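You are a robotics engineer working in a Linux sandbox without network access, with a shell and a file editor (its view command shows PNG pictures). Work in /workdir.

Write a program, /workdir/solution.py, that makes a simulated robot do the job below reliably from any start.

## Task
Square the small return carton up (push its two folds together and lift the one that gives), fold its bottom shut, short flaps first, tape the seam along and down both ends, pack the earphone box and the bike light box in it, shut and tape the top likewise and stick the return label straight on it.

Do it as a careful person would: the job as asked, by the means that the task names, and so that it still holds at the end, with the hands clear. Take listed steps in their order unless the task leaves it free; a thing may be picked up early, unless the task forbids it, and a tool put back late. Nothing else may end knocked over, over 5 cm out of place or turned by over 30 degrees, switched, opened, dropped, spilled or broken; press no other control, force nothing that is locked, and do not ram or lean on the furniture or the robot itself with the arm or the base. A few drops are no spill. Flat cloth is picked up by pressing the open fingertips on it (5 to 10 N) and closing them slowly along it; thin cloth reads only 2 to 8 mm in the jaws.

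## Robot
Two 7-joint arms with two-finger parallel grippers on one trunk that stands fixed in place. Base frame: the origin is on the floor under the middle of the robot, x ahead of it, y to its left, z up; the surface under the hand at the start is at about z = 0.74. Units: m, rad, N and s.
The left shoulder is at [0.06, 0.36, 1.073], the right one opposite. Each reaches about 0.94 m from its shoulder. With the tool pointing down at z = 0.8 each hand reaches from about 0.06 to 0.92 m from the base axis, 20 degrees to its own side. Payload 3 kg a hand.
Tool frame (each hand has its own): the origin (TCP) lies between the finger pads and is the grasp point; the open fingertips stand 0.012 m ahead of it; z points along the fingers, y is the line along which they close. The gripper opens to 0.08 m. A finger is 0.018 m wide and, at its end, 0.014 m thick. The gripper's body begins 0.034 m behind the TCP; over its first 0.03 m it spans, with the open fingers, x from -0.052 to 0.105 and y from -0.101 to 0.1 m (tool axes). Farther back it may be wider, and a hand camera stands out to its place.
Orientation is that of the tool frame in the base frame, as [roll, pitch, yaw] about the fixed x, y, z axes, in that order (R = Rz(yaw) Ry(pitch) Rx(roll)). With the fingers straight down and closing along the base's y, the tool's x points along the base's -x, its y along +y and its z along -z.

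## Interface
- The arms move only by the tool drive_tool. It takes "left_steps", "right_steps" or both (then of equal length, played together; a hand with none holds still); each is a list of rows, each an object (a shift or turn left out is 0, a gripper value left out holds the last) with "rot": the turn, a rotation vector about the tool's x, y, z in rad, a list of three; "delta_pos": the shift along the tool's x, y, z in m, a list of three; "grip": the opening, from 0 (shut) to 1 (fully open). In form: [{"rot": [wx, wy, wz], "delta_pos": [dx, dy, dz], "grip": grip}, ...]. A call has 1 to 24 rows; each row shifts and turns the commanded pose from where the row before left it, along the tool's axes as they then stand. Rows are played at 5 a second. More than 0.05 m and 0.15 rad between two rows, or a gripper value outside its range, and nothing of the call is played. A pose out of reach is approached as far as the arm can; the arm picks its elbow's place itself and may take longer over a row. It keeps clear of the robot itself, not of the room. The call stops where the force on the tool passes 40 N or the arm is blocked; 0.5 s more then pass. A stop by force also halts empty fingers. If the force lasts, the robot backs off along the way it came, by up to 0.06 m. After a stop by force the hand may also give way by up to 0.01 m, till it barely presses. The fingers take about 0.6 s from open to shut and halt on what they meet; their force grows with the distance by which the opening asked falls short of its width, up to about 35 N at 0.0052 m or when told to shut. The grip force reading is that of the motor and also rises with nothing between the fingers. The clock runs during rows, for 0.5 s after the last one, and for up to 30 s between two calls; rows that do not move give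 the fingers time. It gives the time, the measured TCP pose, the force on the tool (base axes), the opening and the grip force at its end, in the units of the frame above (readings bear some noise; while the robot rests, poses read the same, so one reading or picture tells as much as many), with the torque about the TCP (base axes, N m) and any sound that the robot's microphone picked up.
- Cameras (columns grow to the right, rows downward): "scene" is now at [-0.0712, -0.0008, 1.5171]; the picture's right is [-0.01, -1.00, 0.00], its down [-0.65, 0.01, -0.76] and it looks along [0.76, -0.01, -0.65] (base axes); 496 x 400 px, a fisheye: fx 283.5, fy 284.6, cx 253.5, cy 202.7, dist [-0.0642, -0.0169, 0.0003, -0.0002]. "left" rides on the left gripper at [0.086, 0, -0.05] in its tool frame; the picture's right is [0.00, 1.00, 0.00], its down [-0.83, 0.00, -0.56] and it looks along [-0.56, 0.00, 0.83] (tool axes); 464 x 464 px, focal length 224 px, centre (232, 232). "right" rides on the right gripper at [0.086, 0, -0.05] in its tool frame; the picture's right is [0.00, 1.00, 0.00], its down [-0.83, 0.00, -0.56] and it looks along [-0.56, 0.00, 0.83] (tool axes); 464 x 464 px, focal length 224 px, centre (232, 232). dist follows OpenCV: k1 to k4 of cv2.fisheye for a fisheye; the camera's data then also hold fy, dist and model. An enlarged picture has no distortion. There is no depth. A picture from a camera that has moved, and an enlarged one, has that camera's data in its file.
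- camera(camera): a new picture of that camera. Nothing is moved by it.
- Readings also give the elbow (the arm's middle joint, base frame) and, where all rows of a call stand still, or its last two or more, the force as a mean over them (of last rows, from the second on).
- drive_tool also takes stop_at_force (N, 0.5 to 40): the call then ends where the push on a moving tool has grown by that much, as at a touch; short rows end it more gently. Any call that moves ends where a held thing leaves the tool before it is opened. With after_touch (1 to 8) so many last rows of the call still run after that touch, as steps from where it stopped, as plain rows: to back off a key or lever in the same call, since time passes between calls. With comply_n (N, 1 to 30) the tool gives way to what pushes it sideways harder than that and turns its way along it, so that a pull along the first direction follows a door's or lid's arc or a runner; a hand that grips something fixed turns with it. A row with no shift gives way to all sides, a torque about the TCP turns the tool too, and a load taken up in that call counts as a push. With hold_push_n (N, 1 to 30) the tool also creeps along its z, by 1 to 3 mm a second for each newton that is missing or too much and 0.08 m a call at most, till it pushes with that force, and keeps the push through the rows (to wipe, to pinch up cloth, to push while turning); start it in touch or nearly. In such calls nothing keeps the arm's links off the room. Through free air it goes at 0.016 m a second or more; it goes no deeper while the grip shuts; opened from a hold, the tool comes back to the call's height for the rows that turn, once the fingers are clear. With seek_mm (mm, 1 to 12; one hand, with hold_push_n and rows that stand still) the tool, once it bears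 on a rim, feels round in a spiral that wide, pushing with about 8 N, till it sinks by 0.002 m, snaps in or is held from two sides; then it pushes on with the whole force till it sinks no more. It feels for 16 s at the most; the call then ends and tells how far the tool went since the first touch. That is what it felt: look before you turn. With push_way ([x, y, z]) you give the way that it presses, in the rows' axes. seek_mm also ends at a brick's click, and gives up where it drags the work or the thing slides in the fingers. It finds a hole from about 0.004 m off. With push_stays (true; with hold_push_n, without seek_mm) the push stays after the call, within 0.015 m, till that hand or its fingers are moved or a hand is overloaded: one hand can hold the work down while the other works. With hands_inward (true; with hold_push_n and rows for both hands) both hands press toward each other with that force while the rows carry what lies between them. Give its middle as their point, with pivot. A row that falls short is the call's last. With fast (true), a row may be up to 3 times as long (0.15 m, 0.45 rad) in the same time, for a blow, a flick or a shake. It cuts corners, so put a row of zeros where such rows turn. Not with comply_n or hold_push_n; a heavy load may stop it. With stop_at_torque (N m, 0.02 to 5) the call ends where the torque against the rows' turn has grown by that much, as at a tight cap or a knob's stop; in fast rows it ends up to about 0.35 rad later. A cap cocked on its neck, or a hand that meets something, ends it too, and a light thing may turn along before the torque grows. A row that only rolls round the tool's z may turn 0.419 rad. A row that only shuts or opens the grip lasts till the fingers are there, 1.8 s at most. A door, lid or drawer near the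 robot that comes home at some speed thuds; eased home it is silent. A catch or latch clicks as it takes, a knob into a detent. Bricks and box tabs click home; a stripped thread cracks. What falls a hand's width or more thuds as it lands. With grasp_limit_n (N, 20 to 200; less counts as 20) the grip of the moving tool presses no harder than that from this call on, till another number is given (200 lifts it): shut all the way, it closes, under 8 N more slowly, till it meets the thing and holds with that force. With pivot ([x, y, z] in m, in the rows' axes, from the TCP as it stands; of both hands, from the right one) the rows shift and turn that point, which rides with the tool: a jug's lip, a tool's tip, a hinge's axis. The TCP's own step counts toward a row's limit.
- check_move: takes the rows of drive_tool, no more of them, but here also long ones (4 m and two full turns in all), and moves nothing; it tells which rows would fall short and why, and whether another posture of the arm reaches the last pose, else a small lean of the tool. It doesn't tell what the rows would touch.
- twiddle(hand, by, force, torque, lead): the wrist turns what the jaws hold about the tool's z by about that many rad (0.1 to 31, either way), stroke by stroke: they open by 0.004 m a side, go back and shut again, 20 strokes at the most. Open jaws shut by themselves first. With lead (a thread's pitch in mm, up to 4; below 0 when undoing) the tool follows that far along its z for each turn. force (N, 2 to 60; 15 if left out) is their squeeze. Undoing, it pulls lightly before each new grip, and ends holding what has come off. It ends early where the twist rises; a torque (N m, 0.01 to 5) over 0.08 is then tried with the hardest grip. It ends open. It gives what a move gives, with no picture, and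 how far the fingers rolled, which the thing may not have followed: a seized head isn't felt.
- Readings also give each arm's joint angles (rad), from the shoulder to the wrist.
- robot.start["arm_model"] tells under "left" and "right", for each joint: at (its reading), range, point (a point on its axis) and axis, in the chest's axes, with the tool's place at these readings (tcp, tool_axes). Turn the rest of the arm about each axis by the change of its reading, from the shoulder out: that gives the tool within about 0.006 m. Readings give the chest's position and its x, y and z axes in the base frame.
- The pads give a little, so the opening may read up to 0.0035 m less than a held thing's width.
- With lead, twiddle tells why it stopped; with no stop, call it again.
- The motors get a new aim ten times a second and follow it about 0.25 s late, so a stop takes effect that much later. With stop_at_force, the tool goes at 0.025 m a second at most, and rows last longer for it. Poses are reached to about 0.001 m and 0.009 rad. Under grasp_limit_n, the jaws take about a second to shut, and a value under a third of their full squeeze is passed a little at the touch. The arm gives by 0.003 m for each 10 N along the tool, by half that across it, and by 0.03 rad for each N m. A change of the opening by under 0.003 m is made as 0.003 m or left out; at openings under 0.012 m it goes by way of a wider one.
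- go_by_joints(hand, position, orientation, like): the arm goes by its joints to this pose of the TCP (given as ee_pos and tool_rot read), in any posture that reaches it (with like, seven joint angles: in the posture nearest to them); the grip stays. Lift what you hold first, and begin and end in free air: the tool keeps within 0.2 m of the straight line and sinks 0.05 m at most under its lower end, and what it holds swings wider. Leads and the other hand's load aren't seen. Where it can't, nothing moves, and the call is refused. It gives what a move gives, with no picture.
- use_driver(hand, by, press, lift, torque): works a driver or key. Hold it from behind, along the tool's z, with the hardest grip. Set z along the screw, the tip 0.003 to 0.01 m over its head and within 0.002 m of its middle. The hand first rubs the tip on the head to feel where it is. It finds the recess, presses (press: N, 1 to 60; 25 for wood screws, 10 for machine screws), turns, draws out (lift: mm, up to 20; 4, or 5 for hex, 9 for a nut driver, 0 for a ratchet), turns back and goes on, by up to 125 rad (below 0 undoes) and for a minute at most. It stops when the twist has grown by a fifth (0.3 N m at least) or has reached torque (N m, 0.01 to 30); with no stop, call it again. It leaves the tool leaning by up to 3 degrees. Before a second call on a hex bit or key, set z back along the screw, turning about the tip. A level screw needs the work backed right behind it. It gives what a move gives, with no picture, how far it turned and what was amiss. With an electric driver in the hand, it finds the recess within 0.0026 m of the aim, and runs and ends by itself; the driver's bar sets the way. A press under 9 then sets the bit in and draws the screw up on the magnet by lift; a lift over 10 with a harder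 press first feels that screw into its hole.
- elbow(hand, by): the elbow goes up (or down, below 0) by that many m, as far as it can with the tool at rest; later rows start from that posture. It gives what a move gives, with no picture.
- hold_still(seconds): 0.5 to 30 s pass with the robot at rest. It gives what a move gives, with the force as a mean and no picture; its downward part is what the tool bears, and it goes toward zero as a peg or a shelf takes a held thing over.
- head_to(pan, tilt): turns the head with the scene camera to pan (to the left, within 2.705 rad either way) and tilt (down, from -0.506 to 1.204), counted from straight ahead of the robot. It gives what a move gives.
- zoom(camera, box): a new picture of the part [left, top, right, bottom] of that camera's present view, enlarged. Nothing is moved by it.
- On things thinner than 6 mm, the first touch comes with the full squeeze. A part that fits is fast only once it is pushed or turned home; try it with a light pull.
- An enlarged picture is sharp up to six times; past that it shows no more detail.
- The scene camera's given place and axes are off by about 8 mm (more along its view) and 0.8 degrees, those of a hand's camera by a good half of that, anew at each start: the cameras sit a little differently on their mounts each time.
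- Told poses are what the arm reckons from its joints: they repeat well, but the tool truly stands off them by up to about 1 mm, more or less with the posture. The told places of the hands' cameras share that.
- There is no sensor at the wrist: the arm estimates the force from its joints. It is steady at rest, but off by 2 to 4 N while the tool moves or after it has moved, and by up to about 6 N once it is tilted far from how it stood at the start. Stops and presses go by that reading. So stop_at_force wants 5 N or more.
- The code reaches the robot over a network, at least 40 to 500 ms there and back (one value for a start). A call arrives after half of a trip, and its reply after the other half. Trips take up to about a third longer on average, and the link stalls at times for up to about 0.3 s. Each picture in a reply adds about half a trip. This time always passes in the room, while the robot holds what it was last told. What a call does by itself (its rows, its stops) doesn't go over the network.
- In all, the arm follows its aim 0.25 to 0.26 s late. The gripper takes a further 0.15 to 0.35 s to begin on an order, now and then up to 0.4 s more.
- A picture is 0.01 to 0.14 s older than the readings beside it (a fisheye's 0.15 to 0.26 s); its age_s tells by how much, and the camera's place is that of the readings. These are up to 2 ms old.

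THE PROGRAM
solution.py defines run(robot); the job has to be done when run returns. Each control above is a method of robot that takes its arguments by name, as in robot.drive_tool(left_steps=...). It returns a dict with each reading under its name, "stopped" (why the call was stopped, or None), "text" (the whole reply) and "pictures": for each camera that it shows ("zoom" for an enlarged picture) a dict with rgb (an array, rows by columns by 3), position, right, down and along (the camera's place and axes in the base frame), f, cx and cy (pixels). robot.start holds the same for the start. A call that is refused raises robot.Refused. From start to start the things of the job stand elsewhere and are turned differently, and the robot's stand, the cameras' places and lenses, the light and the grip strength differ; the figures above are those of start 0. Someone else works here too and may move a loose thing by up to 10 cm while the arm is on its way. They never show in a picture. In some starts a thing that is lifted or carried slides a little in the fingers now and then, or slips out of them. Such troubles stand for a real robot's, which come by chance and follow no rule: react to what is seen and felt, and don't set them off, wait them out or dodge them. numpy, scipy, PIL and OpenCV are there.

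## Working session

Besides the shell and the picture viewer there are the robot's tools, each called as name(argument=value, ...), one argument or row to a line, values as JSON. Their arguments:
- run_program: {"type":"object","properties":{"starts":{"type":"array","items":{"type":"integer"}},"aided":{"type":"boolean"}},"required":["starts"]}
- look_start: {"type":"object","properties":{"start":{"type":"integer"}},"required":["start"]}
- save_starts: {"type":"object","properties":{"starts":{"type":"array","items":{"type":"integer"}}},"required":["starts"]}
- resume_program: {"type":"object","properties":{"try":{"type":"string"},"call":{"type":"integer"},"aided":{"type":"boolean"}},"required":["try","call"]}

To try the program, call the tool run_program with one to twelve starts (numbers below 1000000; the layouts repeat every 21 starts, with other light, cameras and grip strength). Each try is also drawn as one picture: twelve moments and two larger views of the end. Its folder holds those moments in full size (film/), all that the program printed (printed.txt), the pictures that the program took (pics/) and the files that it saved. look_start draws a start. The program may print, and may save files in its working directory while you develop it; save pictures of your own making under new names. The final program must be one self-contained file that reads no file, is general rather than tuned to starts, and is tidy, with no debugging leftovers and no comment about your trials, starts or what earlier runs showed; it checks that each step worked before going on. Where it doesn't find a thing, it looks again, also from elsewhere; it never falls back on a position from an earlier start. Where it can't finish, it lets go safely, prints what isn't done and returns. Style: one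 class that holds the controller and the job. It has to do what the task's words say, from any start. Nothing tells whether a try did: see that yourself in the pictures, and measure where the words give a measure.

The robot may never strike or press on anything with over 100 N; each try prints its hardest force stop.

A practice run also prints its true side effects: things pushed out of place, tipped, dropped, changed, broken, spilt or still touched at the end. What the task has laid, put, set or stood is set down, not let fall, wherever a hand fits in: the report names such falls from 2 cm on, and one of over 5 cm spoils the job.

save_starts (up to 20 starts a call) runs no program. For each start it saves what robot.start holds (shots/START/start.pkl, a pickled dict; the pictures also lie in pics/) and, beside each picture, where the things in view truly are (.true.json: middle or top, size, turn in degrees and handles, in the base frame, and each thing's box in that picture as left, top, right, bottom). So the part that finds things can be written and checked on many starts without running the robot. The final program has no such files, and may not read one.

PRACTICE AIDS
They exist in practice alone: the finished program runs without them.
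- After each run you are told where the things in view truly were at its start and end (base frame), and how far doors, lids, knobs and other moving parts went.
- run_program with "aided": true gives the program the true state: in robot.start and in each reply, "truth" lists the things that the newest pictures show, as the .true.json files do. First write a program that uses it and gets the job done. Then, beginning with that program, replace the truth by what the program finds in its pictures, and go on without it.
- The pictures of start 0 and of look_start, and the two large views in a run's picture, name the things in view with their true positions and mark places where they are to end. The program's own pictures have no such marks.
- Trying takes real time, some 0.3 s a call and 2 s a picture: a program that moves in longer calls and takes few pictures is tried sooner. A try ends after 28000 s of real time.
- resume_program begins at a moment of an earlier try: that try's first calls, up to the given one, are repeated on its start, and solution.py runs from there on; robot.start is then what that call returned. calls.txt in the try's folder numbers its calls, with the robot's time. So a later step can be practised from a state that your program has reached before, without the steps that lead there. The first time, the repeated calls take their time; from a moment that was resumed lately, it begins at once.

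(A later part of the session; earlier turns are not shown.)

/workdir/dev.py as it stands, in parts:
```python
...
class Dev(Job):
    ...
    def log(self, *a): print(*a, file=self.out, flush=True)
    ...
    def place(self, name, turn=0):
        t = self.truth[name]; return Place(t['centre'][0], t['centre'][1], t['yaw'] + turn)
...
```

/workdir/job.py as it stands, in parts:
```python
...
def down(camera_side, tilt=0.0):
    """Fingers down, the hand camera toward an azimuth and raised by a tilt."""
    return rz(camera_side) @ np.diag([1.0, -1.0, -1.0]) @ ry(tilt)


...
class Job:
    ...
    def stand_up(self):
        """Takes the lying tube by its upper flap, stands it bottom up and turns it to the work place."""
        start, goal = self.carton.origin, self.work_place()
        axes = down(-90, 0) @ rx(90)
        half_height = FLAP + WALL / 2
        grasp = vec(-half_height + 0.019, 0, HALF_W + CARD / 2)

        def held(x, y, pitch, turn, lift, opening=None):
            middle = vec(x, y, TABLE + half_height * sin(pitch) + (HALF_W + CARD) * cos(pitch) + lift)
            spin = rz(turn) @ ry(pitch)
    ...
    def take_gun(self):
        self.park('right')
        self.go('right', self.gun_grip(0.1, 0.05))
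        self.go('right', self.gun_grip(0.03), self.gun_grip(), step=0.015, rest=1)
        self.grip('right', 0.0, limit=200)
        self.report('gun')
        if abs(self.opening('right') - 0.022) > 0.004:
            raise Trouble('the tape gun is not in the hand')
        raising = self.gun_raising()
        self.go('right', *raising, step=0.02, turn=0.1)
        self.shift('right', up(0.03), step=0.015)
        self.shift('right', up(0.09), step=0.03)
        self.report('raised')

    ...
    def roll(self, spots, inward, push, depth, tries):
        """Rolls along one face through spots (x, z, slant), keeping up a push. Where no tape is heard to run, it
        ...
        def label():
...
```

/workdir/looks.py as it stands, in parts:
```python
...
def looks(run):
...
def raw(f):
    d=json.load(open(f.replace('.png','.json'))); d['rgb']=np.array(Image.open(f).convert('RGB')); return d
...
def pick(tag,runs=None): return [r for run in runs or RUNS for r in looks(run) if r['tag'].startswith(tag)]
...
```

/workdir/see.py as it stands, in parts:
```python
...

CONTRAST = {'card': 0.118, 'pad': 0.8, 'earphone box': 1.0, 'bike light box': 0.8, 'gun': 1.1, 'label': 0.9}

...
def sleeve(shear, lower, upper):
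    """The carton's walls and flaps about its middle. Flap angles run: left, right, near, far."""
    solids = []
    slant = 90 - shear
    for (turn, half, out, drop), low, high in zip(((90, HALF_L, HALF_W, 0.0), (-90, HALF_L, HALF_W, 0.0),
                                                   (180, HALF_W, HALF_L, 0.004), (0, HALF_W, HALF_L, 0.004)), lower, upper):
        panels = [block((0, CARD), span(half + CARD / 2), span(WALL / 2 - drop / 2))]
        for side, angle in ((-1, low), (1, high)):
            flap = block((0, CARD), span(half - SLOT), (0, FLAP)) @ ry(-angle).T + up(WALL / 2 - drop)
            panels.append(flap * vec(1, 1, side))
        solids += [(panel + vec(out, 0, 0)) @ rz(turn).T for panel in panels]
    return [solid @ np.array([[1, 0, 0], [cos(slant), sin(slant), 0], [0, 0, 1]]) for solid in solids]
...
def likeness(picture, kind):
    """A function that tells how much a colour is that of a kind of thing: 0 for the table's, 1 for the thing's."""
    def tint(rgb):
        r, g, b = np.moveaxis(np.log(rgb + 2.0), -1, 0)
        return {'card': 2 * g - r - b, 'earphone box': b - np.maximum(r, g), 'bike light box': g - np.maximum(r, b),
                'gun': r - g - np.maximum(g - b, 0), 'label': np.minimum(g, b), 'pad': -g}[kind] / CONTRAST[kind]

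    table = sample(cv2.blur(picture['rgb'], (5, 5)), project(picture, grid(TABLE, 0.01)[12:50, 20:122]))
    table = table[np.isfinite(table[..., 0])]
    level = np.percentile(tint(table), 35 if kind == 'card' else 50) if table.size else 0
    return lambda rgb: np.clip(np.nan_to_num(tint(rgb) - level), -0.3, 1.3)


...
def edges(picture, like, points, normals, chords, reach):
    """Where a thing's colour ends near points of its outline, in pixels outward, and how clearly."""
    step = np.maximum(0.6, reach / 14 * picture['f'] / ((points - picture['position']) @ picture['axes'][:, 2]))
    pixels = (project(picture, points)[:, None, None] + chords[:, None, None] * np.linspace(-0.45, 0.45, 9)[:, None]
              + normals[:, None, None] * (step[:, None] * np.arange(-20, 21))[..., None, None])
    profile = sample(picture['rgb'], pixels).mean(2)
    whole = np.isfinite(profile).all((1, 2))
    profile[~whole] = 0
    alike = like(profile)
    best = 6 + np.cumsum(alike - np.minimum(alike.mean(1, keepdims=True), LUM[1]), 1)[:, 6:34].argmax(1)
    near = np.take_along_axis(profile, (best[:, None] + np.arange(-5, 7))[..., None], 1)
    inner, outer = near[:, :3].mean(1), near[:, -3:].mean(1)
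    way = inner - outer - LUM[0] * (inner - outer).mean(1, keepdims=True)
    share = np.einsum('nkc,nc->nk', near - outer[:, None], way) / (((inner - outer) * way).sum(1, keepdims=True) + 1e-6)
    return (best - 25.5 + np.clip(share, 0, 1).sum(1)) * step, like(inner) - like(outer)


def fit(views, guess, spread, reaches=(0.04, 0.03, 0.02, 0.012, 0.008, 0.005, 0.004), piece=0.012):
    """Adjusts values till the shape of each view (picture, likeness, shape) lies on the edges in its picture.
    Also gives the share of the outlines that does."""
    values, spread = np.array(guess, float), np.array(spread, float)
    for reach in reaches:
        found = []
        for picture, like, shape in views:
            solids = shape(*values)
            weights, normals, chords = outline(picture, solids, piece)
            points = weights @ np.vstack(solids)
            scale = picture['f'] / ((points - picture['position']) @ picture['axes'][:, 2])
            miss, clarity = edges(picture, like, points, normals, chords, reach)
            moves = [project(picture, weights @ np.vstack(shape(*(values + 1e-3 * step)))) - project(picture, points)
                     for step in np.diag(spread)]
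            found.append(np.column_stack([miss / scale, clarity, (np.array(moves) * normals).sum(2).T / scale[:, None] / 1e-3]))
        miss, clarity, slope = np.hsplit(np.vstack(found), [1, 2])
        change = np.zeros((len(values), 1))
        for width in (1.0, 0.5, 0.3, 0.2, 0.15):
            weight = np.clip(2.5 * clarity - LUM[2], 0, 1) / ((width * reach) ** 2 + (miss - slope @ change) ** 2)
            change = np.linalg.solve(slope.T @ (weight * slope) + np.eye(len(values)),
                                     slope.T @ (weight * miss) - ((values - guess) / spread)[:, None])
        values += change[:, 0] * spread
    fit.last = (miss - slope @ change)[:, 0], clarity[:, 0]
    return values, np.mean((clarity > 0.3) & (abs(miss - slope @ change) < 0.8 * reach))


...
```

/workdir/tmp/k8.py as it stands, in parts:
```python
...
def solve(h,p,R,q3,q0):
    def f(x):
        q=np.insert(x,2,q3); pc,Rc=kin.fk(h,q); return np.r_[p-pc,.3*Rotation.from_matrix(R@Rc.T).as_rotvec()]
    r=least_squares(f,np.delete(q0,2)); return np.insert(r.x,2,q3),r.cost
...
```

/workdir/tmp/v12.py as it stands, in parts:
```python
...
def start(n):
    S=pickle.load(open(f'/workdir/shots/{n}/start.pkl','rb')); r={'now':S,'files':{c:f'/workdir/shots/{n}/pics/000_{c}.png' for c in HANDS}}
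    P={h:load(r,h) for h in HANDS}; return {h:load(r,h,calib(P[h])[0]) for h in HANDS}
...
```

```bash
cd /workdir && cp job.py tmp/job_060.py && cp see.py tmp/see_060.py && cp dev.py tmp/dev_060.py && mkdir -p old && cp job.py see.py tv.py looks.py old/ && cat > p1.py <<'EOF'
"""Squares, folds, tapes, packs and labels the small return carton with two arms."""
from types import SimpleNamespace

import cv2
import numpy as np
from scipy.spatial.transform import Rotation

Trouble = RuntimeError

# The robot. Lengths are in metres, angles in degrees, joint angles in radians.
HANDS = ('left', 'right')
SIDE = {'left': 1, 'right': -1}
HOME = {'left': [-0.13, -0.36, 0.0, 2.25, 0.0, 1.27, -0.13], 'right': [0.33, -0.37, -0.17, 2.25, -0.06, 1.27, 0.18]}
LOOKOUTS = ((0.5, 0.3, 1.16, 180), (0.6, 0.3, 1.12, 140), (0.55, 0.16, 1.2, 180), (0.62, 0.22, 1.1, 215))
TIP = 0.012
CAMERA = np.array([0.086, 0.0, -0.05])

# The carton: its measures, the height of its upper hinges in each stance and the angles at which its flaps rest.
TABLE = 0.74
HALF_L, HALF_W, WALL, FLAP, CARD = 0.11, 0.075, 0.096, 0.076, 0.0035
RIMS = {'flat': TABLE + 0.045, 'lying': TABLE + 0.12, 'bottom up': TABLE + FLAP + WALL, 'upright': TABLE + CARD + WALL}
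OPEN, SPREAD, FOLDED, SHUT = (0, 0, 0, 0), (-28, -28, 0, 0), (52, 52, 88, 88), (90, 90, 90, 90)
SHORT_FOLD = 69

# The boxes (width, length, height), the tape gun and the label.
BOXES = {'earphone box': (0.054, 0.088, 0.034), 'bike light box': (0.046, 0.115, 0.040)}
GUN_GRIP = np.array([-0.051, -0.017, TABLE + 0.029])
GUN_UPRIGHT = np.array([[0.0, 1, 0], [0, 0, 1], [1, 0, 0]])
ROLLER = np.array([-0.191, -0.0345, 0.0])
ROLLER_R, HANDLE_WIDTH, TAIL = 0.011, 0.022, 0.056
LABEL_HALF, LABEL_TAB, LABEL_PITCH, FEEDER = (0.05, 0.033), 0.03, 60, 0.815

# How far each thing's tint stands out from the table's.
CONTRAST = {'carton': 0.118, 'tape': 0.45, 'earphone box': 1.0, 'bike light box': 0.8, 'tape gun': 1.1, 'label': 0.9}


# -------------------------------------------------------------------- geometry

def vec(*values):
    return np.array(values, float)


def up(height):
    return vec(0, 0, height)


def sin(degrees):
    return np.sin(np.radians(degrees))


def cos(degrees):
    return np.cos(np.radians(degrees))


def turning(rotation_vector):
    return Rotation.from_rotvec(rotation_vector, degrees=True).as_matrix()


def rx(degrees):
    return turning([degrees, 0, 0])


def ry(degrees):
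    return turning([0, degrees, 0])


def rz(degrees):
    return turning([0, 0, degrees])


def wrap(angle, period=360.0, middle=0.0):
    return (angle - middle + period / 2) % period - period / 2 + middle


def down(camera_side, tilt=0.0):
    """Fingers down, the hand camera toward an azimuth and raised by a tilt."""
    return rz(camera_side) @ np.diag([1.0, -1.0, -1.0]) @ ry(tilt)


def frame(x, y, yaw, z=0.0):
    """A place on the table, which carries points and hand poses (position, axes, opening) to and from the base frame."""
    origin, axes = vec(x, y, z), rz(yaw)
    return SimpleNamespace(x=x, y=y, yaw=yaw, origin=origin, axes=axes,
                           point=lambda p: origin + p @ axes.T, local=lambda p: (p - origin) @ axes,
                           pose=lambda p, turn, opening=None: (origin + axes @ p, axes @ turn, opening))


def between(start, goal, share):
    return frame(*(vec(start.x, start.y, start.yaw) * (1 - share) + vec(goal.x, goal.y, goal.yaw) * share))


def close(one, other, distance, angle):
    return np.hypot(one.x - other.x, one.y - other.y) < distance and abs(one.yaw - other.yaw) < angle


# -------------------------------------------------------------------- shapes, as lists of convex solids

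def block(xs, ys, zs):
    return np.array([(x, y, z) for x in xs for y in ys for z in zs], float)


def span(half, middle=0.0):
    return middle - half, middle + half


def placed(solids, x, y, yaw, z=0.0):
    axes = rz(yaw)
    return [solid @ axes.T + vec(x, y, z) for solid in solids]


def sleeve(shear, lower, upper):
    """The carton's walls and flaps about its middle. Flap angles run: left, right, near, far."""
    solids = []
    sides = ((90, HALF_L, HALF_W, 0.0), (-90, HALF_L, HALF_W, 0.0), (180, HALF_W, HALF_L, 0.004), (0, HALF_W, HALF_L, 0.004))
    for (turn, half, out, drop), low, high in zip(sides, lower, upper):
        panels = [block((0, CARD), span(half + CARD / 2), span(WALL / 2 - drop / 2))]
        for side, angle in ((-1, low), (1, high)):
            flap = block((0, CARD), span(half - 0.002), (0, FLAP)) @ ry(-angle).T + up(WALL / 2 - drop)
            panels.append(flap * vec(1, 1, side))
        solids += placed([panel + vec(out, 0, 0) for panel in panels], 0, 0, turn)
    return [solid @ np.array([[1, 0, 0], [sin(shear), cos(shear), 0], [0, 0, 1]]) for solid in solids]


def carton_shape(stance, flaps):
    """The carton in a stance, by its place, its shear and how far its upper flaps stand off the given angles."""
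    def shape(x, y, yaw, shear=0.0, *bends):
        if stance == 'flat':
            return placed([block(span(FLAP + WALL / 2), span(HALF_L + HALF_W - CARD), (0, 0.012)),
                           block(span(WALL / 2), span(HALF_L + HALF_W), (0, 0.012))], x, y, yaw, TABLE)
        if stance == 'lying':
            solids = [solid[:, [2, 0, 1]] for solid in sleeve(shear, OPEN, OPEN)]
            return placed(solids, x, y, yaw, TABLE + CARD + HALF_W * cos(shear))
        solids = sleeve(shear, OPEN if stance == 'bottom up' else SHUT, np.add(flaps, bends or 0))
        return placed(solids, x, y, yaw, RIMS[stance] - WALL / 2)
    return shape


def slab_shape(half_length, half_width, *levels):
    return lambda x, y, yaw: placed([block(span(half_length), span(half_width), levels)], x, y, yaw)


def handle_solid():
    return block((-0.1005, 0.029), span(0.0104), span(0.0155, 0.001))


def gun_shape(x, y, yaw):
    hub = [(0.0367 + 0.0366 * cos(a), 0.009 + 0.0366 * sin(a), TABLE + 0.058) for a in range(0, 360, 20)]
    return placed([handle_solid() + GUN_GRIP, np.array(hub)], x, y, yaw)


def model(kind):
    """The shape of a loose thing, the level of its plan, the period of its turn and the hand that looks for it."""
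    if kind in BOXES:
        width, length, height = BOXES[kind]
        return slab_shape(length / 2, width / 2, TABLE, TABLE + height), TABLE + height, 180, 'left'
    if kind == 'label':
        return slab_shape(*LABEL_HALF, FEEDER + 0.0015), FEEDER, 180, 'right'
    return gun_shape, TABLE + 0.05, 360, 'right'


# -------------------------------------------------------------------- pictures

def project(picture, points):
    local = (points - picture.position) @ picture.axes
    return picture.centre + picture.f * local[..., :2] / np.maximum(local[..., 2:], 1e-3)


def sample(image, pixels):
    flat = pixels.reshape(-1, pixels.shape[-2], 2).astype(np.float32)
    return cv2.remap(image, flat, None, cv2.INTER_LINEAR, borderValue=[np.nan] * 3).reshape(pixels.shape[:-1] + image.shape[2:])


def colours(picture, points):
    return sample(cv2.blur(picture.rgb, (3, 3)), project(picture, points))


def cover(picture, solids):
    mask = np.zeros(picture.rgb.shape[:2], np.float32)
    for solid in solids:
        hull = cv2.convexHull(np.clip(project(picture, solid), -3000, 3000).astype(np.float32))
        cv2.fillConvexPoly(mask, np.round(hull * 16).astype(np.int32), 1.0, shift=4)
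    return mask


def grid(z, step):
    xs, ys = np.meshgrid(np.arange(0.45, 1.06, step), np.arange(-0.66, 0.68, step), indexing='ij')
    return np.dstack([xs, ys, np.full_like(xs, z)])


def likeness(picture, kind):
    """A function that tells how much a colour is that of a kind of thing: 0 for the table's, 1 for the thing's."""
    def tint(rgb):
        r, g, b = np.moveaxis(np.log(rgb + 2.0), -1, 0)
        return {'carton': 2 * g - r - b, 'tape': g - b, 'earphone box': b - np.maximum(r, g),
                'bike light box': g - np.maximum(r, b), 'tape gun': r - g - np.maximum(g - b, 0),
                'label': np.minimum(g, b)}[kind] / CONTRAST[kind]

    table = sample(cv2.blur(picture.rgb, (5, 5)), project(picture, grid(TABLE, 0.01)[12:50, 20:122]))
    table = table[np.isfinite(table[..., 0])]
    level = np.percentile(tint(table), 35 if kind == 'carton' else 50) if table.size else 0
    return lambda rgb: np.clip(np.nan_to_num(tint(rgb) - level), -0.3, 1.3)


def share_like(picture, kind, points, least=0.5):
    """The share of some points that show a kind of thing's colour."""
    return np.mean(likeness(picture, kind)(colours(picture, points)) > least)


def outline(picture, solids, piece):
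    """Pieces of the solids' common outline, as weights on their corners, with outward normals and chords."""
    corners = np.vstack(solids)
    pixels = project(picture, corners)
    weights, chords, first = [], [], 0
    for solid in solids:
        hull = first + cv2.convexHull(pixels[first:first + len(solid)].astype(np.float32), returnPoints=False)[:, 0]
        first += len(solid)
        for i, j in zip(hull, np.roll(hull, -1)):
            count = int(np.linalg.norm(corners[j] - corners[i]) / piece + 0.6)
            for share in (np.arange(count) + 0.5) / max(count, 1):
                weights.append(np.bincount([i, j], [1 - share, share], len(corners)))
                chords.append((pixels[j] - pixels[i]) / count)
    weights, chords = np.array(weights), np.array(chords)
    normals = chords[:, ::-1] * vec(1, -1) / (np.linalg.norm(chords, axis=1, keepdims=True) + 1e-9)
    beyond = project(picture, weights @ corners) + 2 * normals
    free = sample(cover(picture, solids), beyond[None])[0] < 0.1
    return weights[free], normals[free], chords[free]


def edges(picture, like, pixels, normals, chords, step):
    """Where a thing's colour ends near pieces of its outline, in pixels outward, and how clearly."""
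    along = chords[:, None, None] * np.linspace(-0.45, 0.45, 9)[:, None]
    across = normals[:, None, None] * (step[:, None] * np.arange(-20, 21))[..., None, None]
    profile = sample(picture.rgb, pixels[:, None, None] + along + across).mean(2)
    profile[~np.isfinite(profile).all((1, 2))] = 0
    alike = like(profile)
    best = 6 + np.cumsum(alike - alike.mean(1, keepdims=True), 1)[:, 6:34].argmax(1)
    near = np.take_along_axis(profile, (best[:, None] + np.arange(-5, 7))[..., None], 1)
    inner, outer = near[:, :3].mean(1), near[:, -3:].mean(1)
    way = inner - outer - 0.7 * (inner - outer).mean(1, keepdims=True)
    inside = np.einsum('nkc,nc->nk', near - outer[:, None], way) / (((inner - outer) * way).sum(1, keepdims=True) + 1e-6)
    return (best - 25.5 + np.clip(inside, 0, 1).sum(1)) * step, like(inner) - like(outer)


def fit(views, guess, spread, reaches, piece):
    """Adjusts values till the shape of each view (picture, likeness, shape) lies on the edges in its picture.
    Also gives the share of the outlines that does."""
    values, spread, quality = vec(*guess), vec(*spread), 0.0
    for reach in reaches:
        found = []
        for picture, like, shape in views:
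            solids = shape(*values)
            weights, normals, chords = outline(picture, solids, piece)
            if len(weights) == 0:
                return values, 0.0
            points = weights @ np.vstack(solids)
            pixels = project(picture, points)
            scale = picture.f / np.maximum((points - picture.position) @ picture.axes[:, 2], 1e-3)
            miss, clarity = edges(picture, like, pixels, normals, chords, np.maximum(0.6, reach / 14 * scale))
            moves = [project(picture, weights @ np.vstack(shape(*(values + 1e-3 * step)))) - pixels for step in np.diag(spread)]
            found.append(np.column_stack([miss / scale, clarity, (np.array(moves) * normals).sum(2).T / scale[:, None] / 1e-3]))
        miss, clarity, slope = np.hsplit(np.vstack(found), [1, 2])
        change = np.zeros((len(values), 1))
        for width in (1.0, 0.5, 0.3, 0.2, 0.15):
            weight = np.clip(2.5 * clarity - 0.3, 0, 1) / ((width * reach) ** 2 + (miss - slope @ change) ** 2)
            change = np.linalg.solve(slope.T @ (weight * slope) + np.eye(len(values)),
                                     slope.T @ (weight * miss) - ((values - guess) / spread)[:, None])
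        values += change[:, 0] * spread
        quality = np.mean((clarity > 0.3) & (abs(miss - slope @ change) < 0.8 * reach))
    return values, quality


def spot(pictures, kind, shape, z, period, leftmost=1.0):
    """The place and turn on a level where a shape's plan matches the pictures best, and how well."""
    step = 0.004
    points = grid(z, step)
    plan = np.min([np.clip(likeness(picture, kind)(colours(picture, points)), 0, 1) for picture in pictures], 0)
    gaps = np.ones((5, 5) if kind in ('carton', 'tape gun') else (11, 11))
    plan = cv2.morphologyEx(plan, cv2.MORPH_CLOSE, gaps) * (points[..., 1] < leftmost)
    best = (-1.0,)
    for yaw in np.arange(-period / 2, period / 2, 5):
        mask = np.zeros((131, 131), np.uint8)
        solids = shape(0, 0, yaw)
        for solid in [np.vstack(solids)] if kind == 'carton' else solids:
            cv2.fillConvexPoly(mask, cv2.convexHull(np.round(solid[:, 1::-1] / step + 65).astype(np.int32)), 1)
        ring = cv2.dilate(mask, np.ones((9, 9))) - mask
        score = cv2.filter2D(plan, -1, mask / mask.sum() - ring / ring.sum(), borderType=cv2.BORDER_CONSTANT)
        where = np.unravel_index(score.argmax(), score.shape)
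        best = max(best, (score[where], *points[where][:2], yaw))
    return vec(*best[1:]), best[0]
EOF
cat > tv2.py <<'EOF'
# offline harness for the new structure, on run-060 pictures
import sys; sys.path.insert(0,'/workdir')
from looks import *
import importlib, pickle, time
src=sys.modules.get('job') or importlib.import_module('p1' if not os.path.exists('/workdir/p2.py') else 'job')
globals().update({k:v for k,v in vars(src).items() if not k.startswith('__')})
np.set_printoptions(precision=1,suppress=True,linewidth=200)
M=pickle.load(open('/workdir/tmp/mounts.pkl','rb'))
def load(r,h):
    p=raw(r['files'][h]); tcp=np.array(r['now'][h+'_ee_pos']); A=Rotation.from_euler('xyz',r['now'][h+'_tool_rot']).as_matrix()
    return SimpleNamespace(rgb=p['rgb'].astype(np.float32),position=np.array(p['position'])+A@M[r['run'],h][:3],axes=np.array([p['right'],p['down'],p['along']]).T,f=p['f'],centre=vec(p['cx'],p['cy'])-.5,tcp=tcp,tool=A)
def nominal(r):
    s=r['tag'].split()[1]
    return {'short1':OPEN,'long1':(0,0,69,69),'spread':OPEN,'pack':SPREAD,'short2':SPREAD,'long2':(-28,-28,69,69),'turn':SHUT,'label':SHUT}.get(s,FOLDED)
def draw(p,solids,box=None,k=2):
    im=cv2.resize(p.rgb,None,fx=k,fy=k,interpolation=cv2.INTER_CUBIC); im=(255*(np.clip(im,0,255)/255.)**.7).astype(np.uint8)
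    w,n,c=outline(p,solids,.003); uv=(project(p,w@np.vstack(solids))+.5)*k-.5
    for u,v in uv: cv2.circle(im,(int(round(u)),int(round(v))),0,(0,255,255),-1)
    return im if box is None else im[box[1]*k:box[3]*k,box[0]*k:box[2]*k]
EOF
cat > tmp/w1.py <<'EOF'
import sys; sys.path.insert(0,'/workdir')
from tv2 import *
RE=(0.04,0.03,0.02,0.012,0.008,0.005,0.004); SP=[.02,.02,8,3,10,10,3,3]
for r in [r for r in pick('carton')+pick('tube')+pick('flat') if r['tag'].endswith('130')][::4]:
    k=r['tag'].split()[0]; P=[load(r,h) for h in HANDS]
    st=('bottom up' if r['rim']>.9 else 'upright') if k=='carton' else {'tube':'lying','flat':'flat'}[k]; fl=nominal(r) if k=='carton' else OPEN
    t=r['flat'] if k=='flat' else r['carton']; tr=vec(*t[:2],0 if k=='tube' else t[3]); sh=carton_shape(st,fl)
    t0=time.time(); g,sc=spot(P,'carton',sh,RIMS[st]-.04,180); t1=time.time()
    err=lambda v:vec(*(v[:2]-tr[:2])*1e3,wrap(v[2]-tr[2],180))
    V=[(p,likeness(p,'carton'),sh) for p in P]
    v,q=fit(V,[*g,0,0,0,0,0],SP,RE,.02); t2=time.time()
    w,q2=fit(V,[*(tr+vec(.07,-.05,0)),0,0,0,0,0],SP,RE,.02); w,q3=fit(V,[*(tr+vec(0,0,70)),0,0,0,0,0],SP,RE,.02)
    print(r['run'][9:],r['tag'][:-4],'%.2f'%sc,err(g),'->',err(v),'%.2f | wrong %.2f %.2f'%(q,q2,q3),'%.1f %.1f'%(t1-t0,t2-t1))
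EOF
python3 tmp/w1.py
```

```text
0 carton short1 0.45 [-34.7  12.2  88.1] -> [-24.5  26.4  81.9] 0.42 | wrong 0.22 0.29 0.2 0.1
0 carton spread 0.50 [-40.1   0.7 -86.4] -> [-34.3  -7.5 -84.1] 0.40 | wrong 0.85 0.33 0.2 0.2
0 carton long2 0.57 [-4.9  2.2  6.2] -> [ 0.4 -0.4 -0.2] 0.93 | wrong 0.22 0.22 0.2 0.2
13 carton long1 0.52 [-35.    7.  -87.5] -> [-29.4  -0.8 -87.3] 0.25 | wrong 0.17 0.28 0.2 0.2
16 carton tape1 0.57 [-33.7   7.5  86.8] -> [-22.   28.1  81.8] 0.23 | wrong 0.92 0.20 0.2 0.2
16 carton pack 0.41 [-2.5 -1.   3.6] -> [ 1.2 -0.6 -0.4] 0.92 | wrong 0.91 0.30 0.2 0.2
16 carton tape2 0.56 [-33.9  18.6 -83.8] -> [-34.8 -22.7 -84.3] 0.24 | wrong 0.89 0.17 0.3 0.2
16 carton label 0.55 [-36.3  11.3 -79.5] -> [-35.8 -17.8 -84.8] 0.31 | wrong 0.91 0.26 0.2 0.2
18 carton long1 0.53 [-35.7   9.  -89.3] -> [-26.   24.5  81.9] 0.34 | wrong 0.29 0.31 0.3 0.2
2 carton tape1 0.58 [-38.5  13.   87.5] -> [-25.2  21.9  82. ] 0.27 | wrong 0.72 0.26 0.2 0.2
2 carton pack 0.41 [-8.  -3.2  3.1] -> [ 0.   0.9 -0.5] 0.76 | wrong 0.61 0.31 0.2 0.2
2 carton label 0.56 [-42.8   5.1 -85.1] -> [-35.6 -19.7 -85.3] 0.28 | wrong 0.63 0.20 0.3 0.2
4 carton tape1 0.55 [-34.4   0.9  88.6] -> [-25.3  22.6  82.2] 0.26 | wrong 0.25 0.28 0.2 0.2
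4 carton spread 0.46 [-38.2  -3.5 -87.9] -> [-31.8 -13.4 -84.2] 0.36 | wrong 0.20 0.28 0.2 0.2
4 carton short2 0.50 [ -2.   -3.5 -82.9] -> [ -4.1   5.3 -75.9] 0.28 | wrong 0.24 0.32 0.3 0.2
4 carton tape2 0.53 [29.4 30.7 88.6] -> [46.  16.8 87.1] 0.29 | wrong 0.17 0.19 0.3 0.2
6 carton tape1 0.50 [-34.7   8.  -87.5] -> [-36.8  -7.9 -84.8] 0.25 | wrong 0.32 0.17 0.3 0.2
6 carton turn 0.55 [-34.    3.3 -90. ] -> [-17.2  25.2  83.9] 0.30 | wrong 0.50 0.35 0.3 0.2
6 carton short2 0.51 [-0.2 -4.5  3.6] -> [-0.5  0.9  0.7] 0.70 | wrong 0.21 0.25 0.2 0.1
6 carton tape2 0.48 [5.4 1.7 0.3] -> [-0.3  2.6  0.4] 0.70 | wrong 0.27 0.21 0.2 0.2
9 carton tape1 0.59 [-40.2   9.5  87.5] -> [-35.9 -13.8 -87.9] 0.22 | wrong 0.39 0.24 0.2 0.2
9 carton pack 0.42 [-8.5 -8.   3.6] -> [-0.6 -1.6 -0.3] 0.91 | wrong 0.92 0.29 0.2 0.1
0 tube 0.54 [-16.9  -4.   85. ] -> [ 3.2  3.7 89.6] 0.58 | wrong 0.94 0.59 0.2 0.1
2 tube 0.50 [-13.9  -6.   85. ] -> [ 2.9  4.1 87.5] 0.32 | wrong 0.55 0.34 0.2 0.1
0 flat 0.85 [ 4.5 -0.5  0.5] -> [ 2.6 -2.  -0. ] 0.82 | wrong 0.43 0.08 0.2 0.0
16 flat 0.85 [ 4.9 -0.8  1.4] -> [ 4.5 -1.3  0.1] 0.84 | wrong 0.33 0.07 0.1 0.0
2 flat 0.79 [ 1.5  2.2 -0. ] -> [-2.3  0.3 -0.2] 0.58 | wrong 0.57 0.08 0.2 0.0
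6 flat 0.70 [2.7 1.  3.3] -> [-1.7  0.1  0.2] 0.63 | wrong 0.60 0.08 0.1 0.0
```

```bash
cd /workdir && python3 - <<'EOF'
s=open('p1.py').read()
a=s.index('def spot(')
s=s[:a]+'''def spots(pictures, kind, shape, z, period, leftmost=1.0):
    """For each turn of a shape: how well its plan matches the pictures on a level, and its best place."""
    step = 0.004
    points = grid(z, step)
    plan = np.min([np.clip(likeness(picture, kind)(colours(picture, points)), 0, 1) for picture in pictures], 0)
    gaps = np.ones((5, 5) if kind in ('carton', 'tape gun') else (11, 11))
    plan = cv2.morphologyEx(plan, cv2.MORPH_CLOSE, gaps) * (points[..., 1] < leftmost)
    found = []
    for yaw in np.arange(-period / 2, period / 2, 5):
        mask = np.zeros((131, 131), np.uint8)
        solids = shape(0, 0, yaw)
        for solid in [np.vstack(solids)] if kind == 'carton' else solids:
            cv2.fillConvexPoly(mask, cv2.convexHull(np.round(solid[:, 1::-1] / step + 65).astype(np.int32)), 1)
        ring = cv2.dilate(mask, np.ones((9, 9))) - mask
        score = cv2.filter2D(plan, -1, mask / mask.sum() - ring / ring.sum(), borderType=cv2.BORDER_CONSTANT)
        where = np.unravel_index(score.argmax(), score.shape)
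        found.append((score[where], (*points[where][:2], yaw)))
    return found
'''
open('p1.py','w').write(s)
EOF
cat > tmp/w1.py <<'EOF'
import sys; sys.path.insert(0,'/workdir')
from tv2 import *
RE=(0.04,0.03,0.02,0.012,0.008,0.005,0.004); SP=[.02,.02,8,3,10,10,3,3]
for r in [r for r in pick('carton')+pick('tube')+pick('flat') if r['tag'].endswith('130')][1::5]:
    k=r['tag'].split()[0]; P=[load(r,h) for h in HANDS]
    st=('bottom up' if r['rim']>.9 else 'upright') if k=='carton' else {'tube':'lying','flat':'flat'}[k]; fl=nominal(r) if k=='carton' else OPEN
    t=r['flat'] if k=='flat' else r['carton']; tr=vec(*t[:2],0 if k=='tube' else t[3]); sh=carton_shape(st,fl)
    G=[g for s,g in spots(P,'carton',sh,RIMS[st]-.04,180)[::3]]
    err=lambda v:vec(*(v[:2]-tr[:2])*1e3,wrap(v[2]-tr[2],180))
    V=[(p,likeness(p,'carton'),sh) for p in P]
    R=sorted((fit(V,[*g,0,0,0,0,0],SP,RE,.02) for g in G),key=lambda a:-a[1])
    bad=[q for v,q in R if abs(err(v)).max()>8]
    o={s2:fit([(p,l,carton_shape(s2,OPEN)) for p,l,_ in V],[*tr,0,0,0,0,0],SP,RE,.02)[1] for s2 in RIMS if s2!=st}
    print(r['run'][9:],r['tag'][:-4],err(R[0][0]),'%.2f'%R[0][1],len(R)-len(bad),'| bad %.2f'%max(bad+[0]),{k:round(float(v),2) for k,v in o.items()})
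EOF
python3 tmp/w1.py
```

```text
0 carton long1 [-0.4 -0.5 -0.4] 0.96 4 | bad 0.33 {'flat': 0.13, 'lying': 0.26, 'upright': 0.76}
0 carton pack [ 0.2  0.1 -0.5] 0.93 3 | bad 0.33 {'flat': 0.15, 'lying': 0.46, 'bottom up': 0.52}
13 carton short1 [ 0.   0.6 -0.3] 0.82 5 | bad 0.40 {'flat': 0.09, 'lying': 0.24, 'upright': 0.65}
16 carton tape1 [ 1.1 -1.1 -0.8] 0.93 5 | bad 0.28 {'flat': 0.21, 'lying': 0.35, 'upright': 0.89}
16 carton short2 [ 1.  -0.5 -0.3] 0.92 5 | bad 0.36 {'flat': 0.17, 'lying': 0.54, 'bottom up': 0.53}
16 carton tape2 [ 2.2 -0.7 -0.8] 0.96 5 | bad 0.28 {'flat': 0.23, 'lying': 0.24, 'bottom up': 0.34}
18 carton short1 [-2.4 -0.3 -1.1] 0.84 4 | bad 0.41 {'flat': 0.12, 'lying': 0.19, 'upright': 0.61}
2 carton tape1 [-1.2 -1.5 -0.4] 0.72 5 | bad 0.36 {'flat': 0.13, 'lying': 0.41, 'upright': 0.74}
2 carton short2 [-0.   1.1 -0.6] 0.74 4 | bad 0.43 {'flat': 0.15, 'lying': 0.42, 'bottom up': 0.41}
4 carton long1 [ 0.7 -2.1 -0.7] 0.90 5 | bad 0.41 {'flat': 0.12, 'lying': 0.26, 'upright': 0.75}
4 carton turn [ 1.7 -2.  -0.8] 0.93 5 | bad 0.49 {'flat': 0.11, 'lying': 0.47, 'upright': 0.93}
4 carton short2 [ 1.  -0.8 -0.6] 0.88 4 | bad 0.36 {'flat': 0.15, 'lying': 0.46, 'bottom up': 0.45}
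4 carton tape2 [ 1.1 -0.8 -0.4] 0.90 5 | bad 0.27 {'flat': 0.2, 'lying': 0.23, 'bottom up': 0.36}
6 carton tape1 [ 0.7  0.2 -1.6] 0.59 5 | bad 0.29 {'flat': 0.13, 'lying': 0.33, 'upright': 0.59}
6 carton pack [-0.9  0.9  1. ] 0.75 5 | bad 0.36 {'flat': 0.09, 'lying': 0.39, 'bottom up': 0.4}
6 carton tape2 [-0.5  2.5  0.4] 0.69 5 | bad 0.32 {'flat': 0.16, 'lying': 0.29, 'bottom up': 0.38}
9 carton turn [ 0.2 -0.7 -1.1] 0.82 6 | bad 0.31 {'flat': 0.17, 'lying': 0.44, 'upright': 0.9}
9 carton long2 [ 0.2 -1.8 -0.3] 0.97 6 | bad 0.28 {'flat': 0.2, 'lying': 0.35, 'bottom up': 0.45}
18 tube [-2.5 -5.1 -1.2] 0.54 4 | bad 0.52 {'flat': 0.1, 'bottom up': 0.32, 'upright': 0.39}
0 flat [ 2.6 -2.  -0. ] 0.82 5 | bad 0.34 {'lying': 0.32, 'bottom up': 0.23, 'upright': 0.29}
16 flat [ 3.6 -1.5 -0. ] 0.94 5 | bad 0.35 {'lying': 0.32, 'bottom up': 0.14, 'upright': 0.25}
4 flat [ 2.4 -2.3 -0.5] 0.76 5 | bad 0.32 {'lying': 0.23, 'bottom up': 0.12, 'upright': 0.27}
9 flat [ 2.3 -1.7  0. ] 0.85 5 | bad 0.38 {'lying': 0.18, 'bottom up': 0.17, 'upright': 0.25}
```

```bash
cd /workdir && cat > tmp/w2.py <<'EOF'
import sys; sys.path.insert(0,'/workdir')
from tv2 import *
np.set_printoptions(precision=2)
RE=(0.04,0.03,0.02,0.012,0.008,0.005,0.004)
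print('tube',[(r['run'][9:],round(float(fit([(p,likeness(p,'carton'),carton_shape('lying',OPEN)) for p in [load(r,h) for h in HANDS]],[*r['carton'][:2],0,0],[.02,.02,8,3],RE,.02)[1]),2)) for r in pick('tube 130')])
S1=(0,0,69,69); S2=(-28,-28,69,69)
pairs={'short1':[S1],'long1':[OPEN,FOLDED],'tape1':[S1,(0,52,88,88),SHUT],'spread':[SPREAD],'pack':[OPEN],'short2':[S2],'long2':[SPREAD,FOLDED],'tape2':[S2,(-28,52,88,88),SHUT],'turn':[FOLDED],'label':[FOLDED]}
for SP in ([.02,.02,8,3,10,10,3,3],[.02,.02,8,3,2,2,2,2]):
  D={}
  for r in [r for r in pick('carton') if r['tag'].endswith('130')]:
    if r['run'].endswith('t9') and 'tape2' in r['tag']: continue
    s=r['tag'].split()[1]; P=[load(r,h) for h in HANDS]; L=[likeness(p,'carton') for p in P]; st='bottom up' if r['rim']>.9 else 'upright'; tr=vec(*r['carton'][:2],r['carton'][3])
    Q=[fit([(p,l,carton_shape(st,fl)) for p,l in zip(P,L)],[*tr,0,0,0,0,0],SP,RE,.02) for fl in [nominal(r)]+pairs[s]]
    for fl,(v,q) in zip(pairs[s],Q[1:]): D.setdefault((s,fl),[]).append(Q[0][1]-q)
    D.setdefault('err',[]).append((Q[0][0][:3]-tr)*vec(1e3,1e3,1))
  E=np.array(D.pop('err')); print(SP,E.mean(0),E.std(0),abs(E).max(0))
  for k,v in D.items(): print(k,'min %.2f med %.2f'%(min(v),np.median(v)),len(v))
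EOF
python3 tmp/w2.py
```

```text
tube [('0', 0.94), ('13', 0.81), ('16', 0.89), ('18', 0.52), ('2', 0.55), ('4', 0.87), ('6', 0.57), ('9', 0.84)]
[0.02, 0.02, 8, 3, 10, 10, 3, 3] [ 0.32 -0.78 -0.17] [1.24 1.12 0.79] [3.77 4.12 2.71]
('short1', (0, 0, 69, 69)) min 0.03 med 0.13 8
('long1', (0, 0, 0, 0)) min 0.00 med 0.06 8
('long1', (52, 52, 88, 88)) min 0.19 med 0.29 8
('tape1', (0, 0, 69, 69)) min 0.05 med 0.17 14
('tape1', (0, 52, 88, 88)) min 0.01 med 0.12 14
('tape1', (90, 90, 90, 90)) min -0.05 med 0.01 14
('turn', (52, 52, 88, 88)) min -0.03 med -0.01 6
('spread', (-28, -28, 0, 0)) min -0.00 med 0.00 6
('pack', (0, 0, 0, 0)) min -0.01 med 0.00 13
('short2', (-28, -28, 69, 69)) min 0.11 med 0.17 6
('long2', (-28, -28, 0, 0)) min 0.03 med 0.13 6
('long2', (52, 52, 88, 88)) min 0.09 med 0.19 6
('tape2', (-28, -28, 69, 69)) min 0.10 med 0.26 14
('tape2', (-28, 52, 88, 88)) min 0.02 med 0.16 14
('tape2', (90, 90, 90, 90)) min -0.07 med -0.00 14
('label', (52, 52, 88, 88)) min -0.00 med 0.03 6
[0.02, 0.02, 8, 3, 2, 2, 2, 2] [ 0.34 -0.76 -0.14] [1.24 1.22 0.81] [3.63 4.15 2.62]
('short1', (0, 0, 69, 69)) min 0.07 med 0.14 8
('long1', (0, 0, 0, 0)) min 0.02 med 0.07 8
('long1', (52, 52, 88, 88)) min 0.25 med 0.34 8
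('tape1', (0, 0, 69, 69)) min 0.12 med 0.22 14
('tape1', (0, 52, 88, 88)) min 0.01 med 0.13 14
('tape1', (90, 90, 90, 90)) min -0.12 med 0.04 14
('turn', (52, 52, 88, 88)) min -0.02 med 0.09 6
('spread', (-28, -28, 0, 0)) min 0.20 med 0.26 6
('pack', (0, 0, 0, 0)) min 0.12 med 0.16 13
('short2', (-28, -28, 69, 69)) min 0.08 med 0.16 6
('long2', (-28, -28, 0, 0)) min -0.01 med 0.13 6
('long2', (52, 52, 88, 88)) min 0.17 med 0.32 6
('tape2', (-28, -28, 69, 69)) min 0.13 med 0.20 14
('tape2', (-28, 52, 88, 88)) min 0.03 med 0.12 14
('tape2', (90, 90, 90, 90)) min -0.14 med -0.04 14
('label', (52, 52, 88, 88)) min -0.01 med 0.09 6
```

```bash
cd /workdir && python3 - <<'EOF'
s=open('p1.py').read()
s=s.replace('''    """The carton in a stance, by its place, its shear and how far its upper flaps stand off the given angles."""
    def shape(x, y, yaw, shear=0.0, *bends):''','''    """The carton in a stance and with its upper flaps at given angles, by its place and its shear."""
    def shape(x, y, yaw, shear=0.0):''')
s=s.replace('''        solids = sleeve(shear, OPEN if stance == 'bottom up' else SHUT, np.add(flaps, bends or 0))
        return placed(solids, x, y, yaw, RIMS[stance] - WALL / 2)''','''        return placed(sleeve(shear, OPEN if stance == 'bottom up' else SHUT, flaps), x, y, yaw, RIMS[stance] - WALL / 2)''')
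open('p1.py','w').write(s)
s=open('tmp/w2.py').read().replace("for SP in ([.02,.02,8,3,10,10,3,3],[.02,.02,8,3,2,2,2,2]):","for SP in ([.02,.02,8,3],):").replace("[*tr,0,0,0,0,0]","[*tr,0]")
open('tmp/w2.py','w').write(s)
EOF
python3 tmp/w2.py
cat > tmp/w3.py <<'EOF'
import sys; sys.path.insert(0,'/workdir')
from tv2 import *
np.set_printoptions(precision=2)
for r in pick('packed'):
    p=load(r,'left'); c=frame(*r['carton'][:2],r['carton'][3]); pts=c.point(block(np.arange(-.1,.1,.005),np.arange(-.07,.07,.005),(TABLE+.05,)))[None]
    print(r['run'][9:],[[round(share_like(p,n,pts,t)*280,1) for t in (.15,.25,.35)] for n in BOXES])
r=pick('carton pack 130')[0]
for r in [r for r in pick('carton') if r['tag'].endswith('130') and r['tag'].split()[1] in ('turn','label','tape1','tape2','spread')]:
    c=frame(*r['carton'][:2],r['carton'][3],RIMS['bottom up'] if 'spread' in r['tag'] else r['rim']); pts=c.point(block(np.linspace(-.1,.1,11),span(.012),(CARD,)))[None]
    print(r['run'][9:],r['tag'][7:-4],[round(float(share_like(load(r,h),'tape',pts)),2) for h in HANDS],end='; ')
print()
for run in RUNS:
  for r in looks(run):
    if r['tag']!='over': continue
    p=load(r,'right')
    def sh(dx,dz,pv): return [p.tcp+(handle_solid()@down(180)@ry(pv).T+vec(dx,0,dz))@p.tool.T]
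    v,q=fit([(p,likeness(p,'tape gun'),sh)],[0,0,0],[.005,.005,15],(.012,.008,.005,.003,.002,.001),.004)
    print(run[9:],v*vec(1e3,1e3,1),round(q,2),end='; ')
EOF
python3 tmp/w3.py
```

```text
tube [('0', 0.94), ('13', 0.81), ('16', 0.89), ('18', 0.52), ('2', 0.55), ('4', 0.87), ('6', 0.57), ('9', 0.84)]
[0.02, 0.02, 8, 3] [ 0.41 -0.75 -0.19] [1.16 1.17 0.85] [3.55 4.53 2.61]
('short1', (0, 0, 69, 69)) min 0.07 med 0.14 8
('long1', (0, 0, 0, 0)) min 0.04 med 0.10 8
('long1', (52, 52, 88, 88)) min 0.22 med 0.29 8
('tape1', (0, 0, 69, 69)) min 0.12 med 0.22 14
('tape1', (0, 52, 88, 88)) min 0.01 med 0.12 14
('tape1', (90, 90, 90, 90)) min -0.10 med 0.03 14
('turn', (52, 52, 88, 88)) min -0.01 med 0.04 6
('spread', (-28, -28, 0, 0)) min 0.22 med 0.24 6
('pack', (0, 0, 0, 0)) min 0.12 med 0.15 13
('short2', (-28, -28, 69, 69)) min 0.04 med 0.15 6
('long2', (-28, -28, 0, 0)) min 0.01 med 0.13 6
('long2', (52, 52, 88, 88)) min 0.16 med 0.34 6
('tape2', (-28, -28, 69, 69)) min 0.13 med 0.21 14
('tape2', (-28, 52, 88, 88)) min 0.01 med 0.12 14
('tape2', (90, 90, 90, 90)) min -0.11 med -0.03 14
('label', (52, 52, 88, 88)) min -0.03 med 0.08 6
0 [[np.float64(48.0), np.float64(48.0), np.float64(47.8)], [np.float64(13.3), np.float64(0.0), np.float64(0.0)]]
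0 [[np.float64(36.4), np.float64(29.4), np.float64(24.1)], [np.float64(60.8), np.float64(39.8), np.float64(36.0)]]
16 [[np.float64(51.7), np.float64(50.4), np.float64(49.2)], [np.float64(12.1), np.float64(0.0), np.float64(0.0)]]
16 [[np.float64(41.5), np.float64(29.0), np.float64(18.8)], [np.float64(61.3), np.float64(43.9), np.float64(34.0)]]
2 [[np.float64(48.5), np.float64(47.8), np.float64(47.8)], [np.float64(15.2), np.float64(0.0), np.float64(0.0)]]
2 [[np.float64(39.3), np.float64(30.9), np.float64(19.6)], [np.float64(62.5), np.float64(45.4), np.float64(39.6)]]
4 [[np.float64(47.8), np.float64(47.6), np.float64(47.6)], [np.float64(14.2), np.float64(0.0), np.float64(0.0)]]
4 [[np.float64(36.2), np.float64(24.4), np.float64(18.6)], [np.float64(63.0), np.float64(45.1), np.float64(41.0)]]
6 [[np.float64(50.9), np.float64(49.7), np.float64(48.0)], [np.float64(17.9), np.float64(1.9), np.float64(0.0)]]
6 [[np.float64(38.6), np.float64(33.3), np.float64(22.9)], [np.float64(70.0), np.float64(47.6), np.float64(41.8)]]
9 [[np.float64(48.8), np.float64(48.0), np.float64(47.8)], [np.float64(0.0), np.float64(0.0), np.float64(0.0)]]
9 [[np.float64(38.6), np.float64(26.6), np.float64(17.4)], [np.float64(46.6), np.float64(35.2), np.float64(26.1)]]
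0 tape1 [0.0, 0.0]; 0 turn [1.0, 1.0]; 0 spread [0.0, 0.0]; 0 tape2 [0.0, 0.0]; 0 label [1.0, 1.0]; 13 tape1 [0.0, 0.0]; 16 tape1 [0.0, 0.0]; 16 turn [1.0, 1.0]; 16 spread [0.0, 0.09]; 16 tape2 [0.0, 0.0]; 16 tape2 [1.0, 1.0]; 16 tape2 [1.0, 1.0]; 16 tape2 [1.0, 1.0]; 16 label [1.0, 1.0]; 16 label [1.0, 1.0]; 16 label [1.0, 1.0]; 16 label [1.0, 1.0]; 18 tape1 [0.0, 0.0]; 2 tape1 [0.0, 0.0]; 2 turn [1.0, 1.0]; 2 spread [0.0, 0.09]; 2 tape2 [0.0, 0.0]; 2 label [1.0, 1.0]; 4 tape1 [0.0, 0.0]; 4 tape1 [1.0, 1.0]; 4 tape1 [1.0, 1.0]; 4 tape1 [1.0, 1.0]; 4 turn [1.0, 1.0]; 4 spread [0.0, 0.0]; 4 tape2 [0.0, 0.0]; 4 tape2 [1.0, 1.0]; 4 tape2 [1.0, 1.0]; 4 tape2 [1.0, 1.0]; 6 tape1 [0.0, 0.0]; 6 tape1 [1.0, 1.0]; 6 tape1 [1.0, 1.0]; 6 tape1 [1.0, 1.0]; 6 turn [1.0, 1.0]; 6 spread [0.0, 0.09]; 6 tape2 [0.0, 0.0]; 6 tape2 [1.0, 1.0]; 6 tape2 [1.0, 1.0]; 6 tape2 [1.0, 1.0]; 9 tape1 [0.0, 0.0]; 9 turn [1.0, 1.0]; 9 spread [0.0, 0.09]; 9 tape2 [0.0, 0.0]; 
0 [-5.2   0.97 -0.61] 0.65; 0 [-8.13  2.26 -1.44] 0.45; 13 [-7.5   0.5  -0.18] 0.69; 16 [-0.51  2.04 -0.77] 0.42; 16 [-6.64  2.58 -1.26] 0.43; 16 [-8.92  2.29 -0.95] 0.42; 2 [-3.6  -0.97  0.03] 0.43; 2 [-4.99  0.48 -0.21] 0.54; 4 [-6.83  3.53 -1.19] 0.93; 4 [-8.32  5.38 -0.53] 0.77; 4 [-8.18  4.14 -1.5 ] 0.65; 6 [-4.78  2.54 -0.5 ] 0.77; 6 [-5.49  2.01 -0.62] 0.72; 6 [-6.83  2.06 -0.8 ] 0.68; 6 [-3.53  3.65 -1.33] 0.68; 9 [-5.14  1.42  1.02] 0.65; 9 [-14.24  15.39 -12.42] 0.82; 
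```

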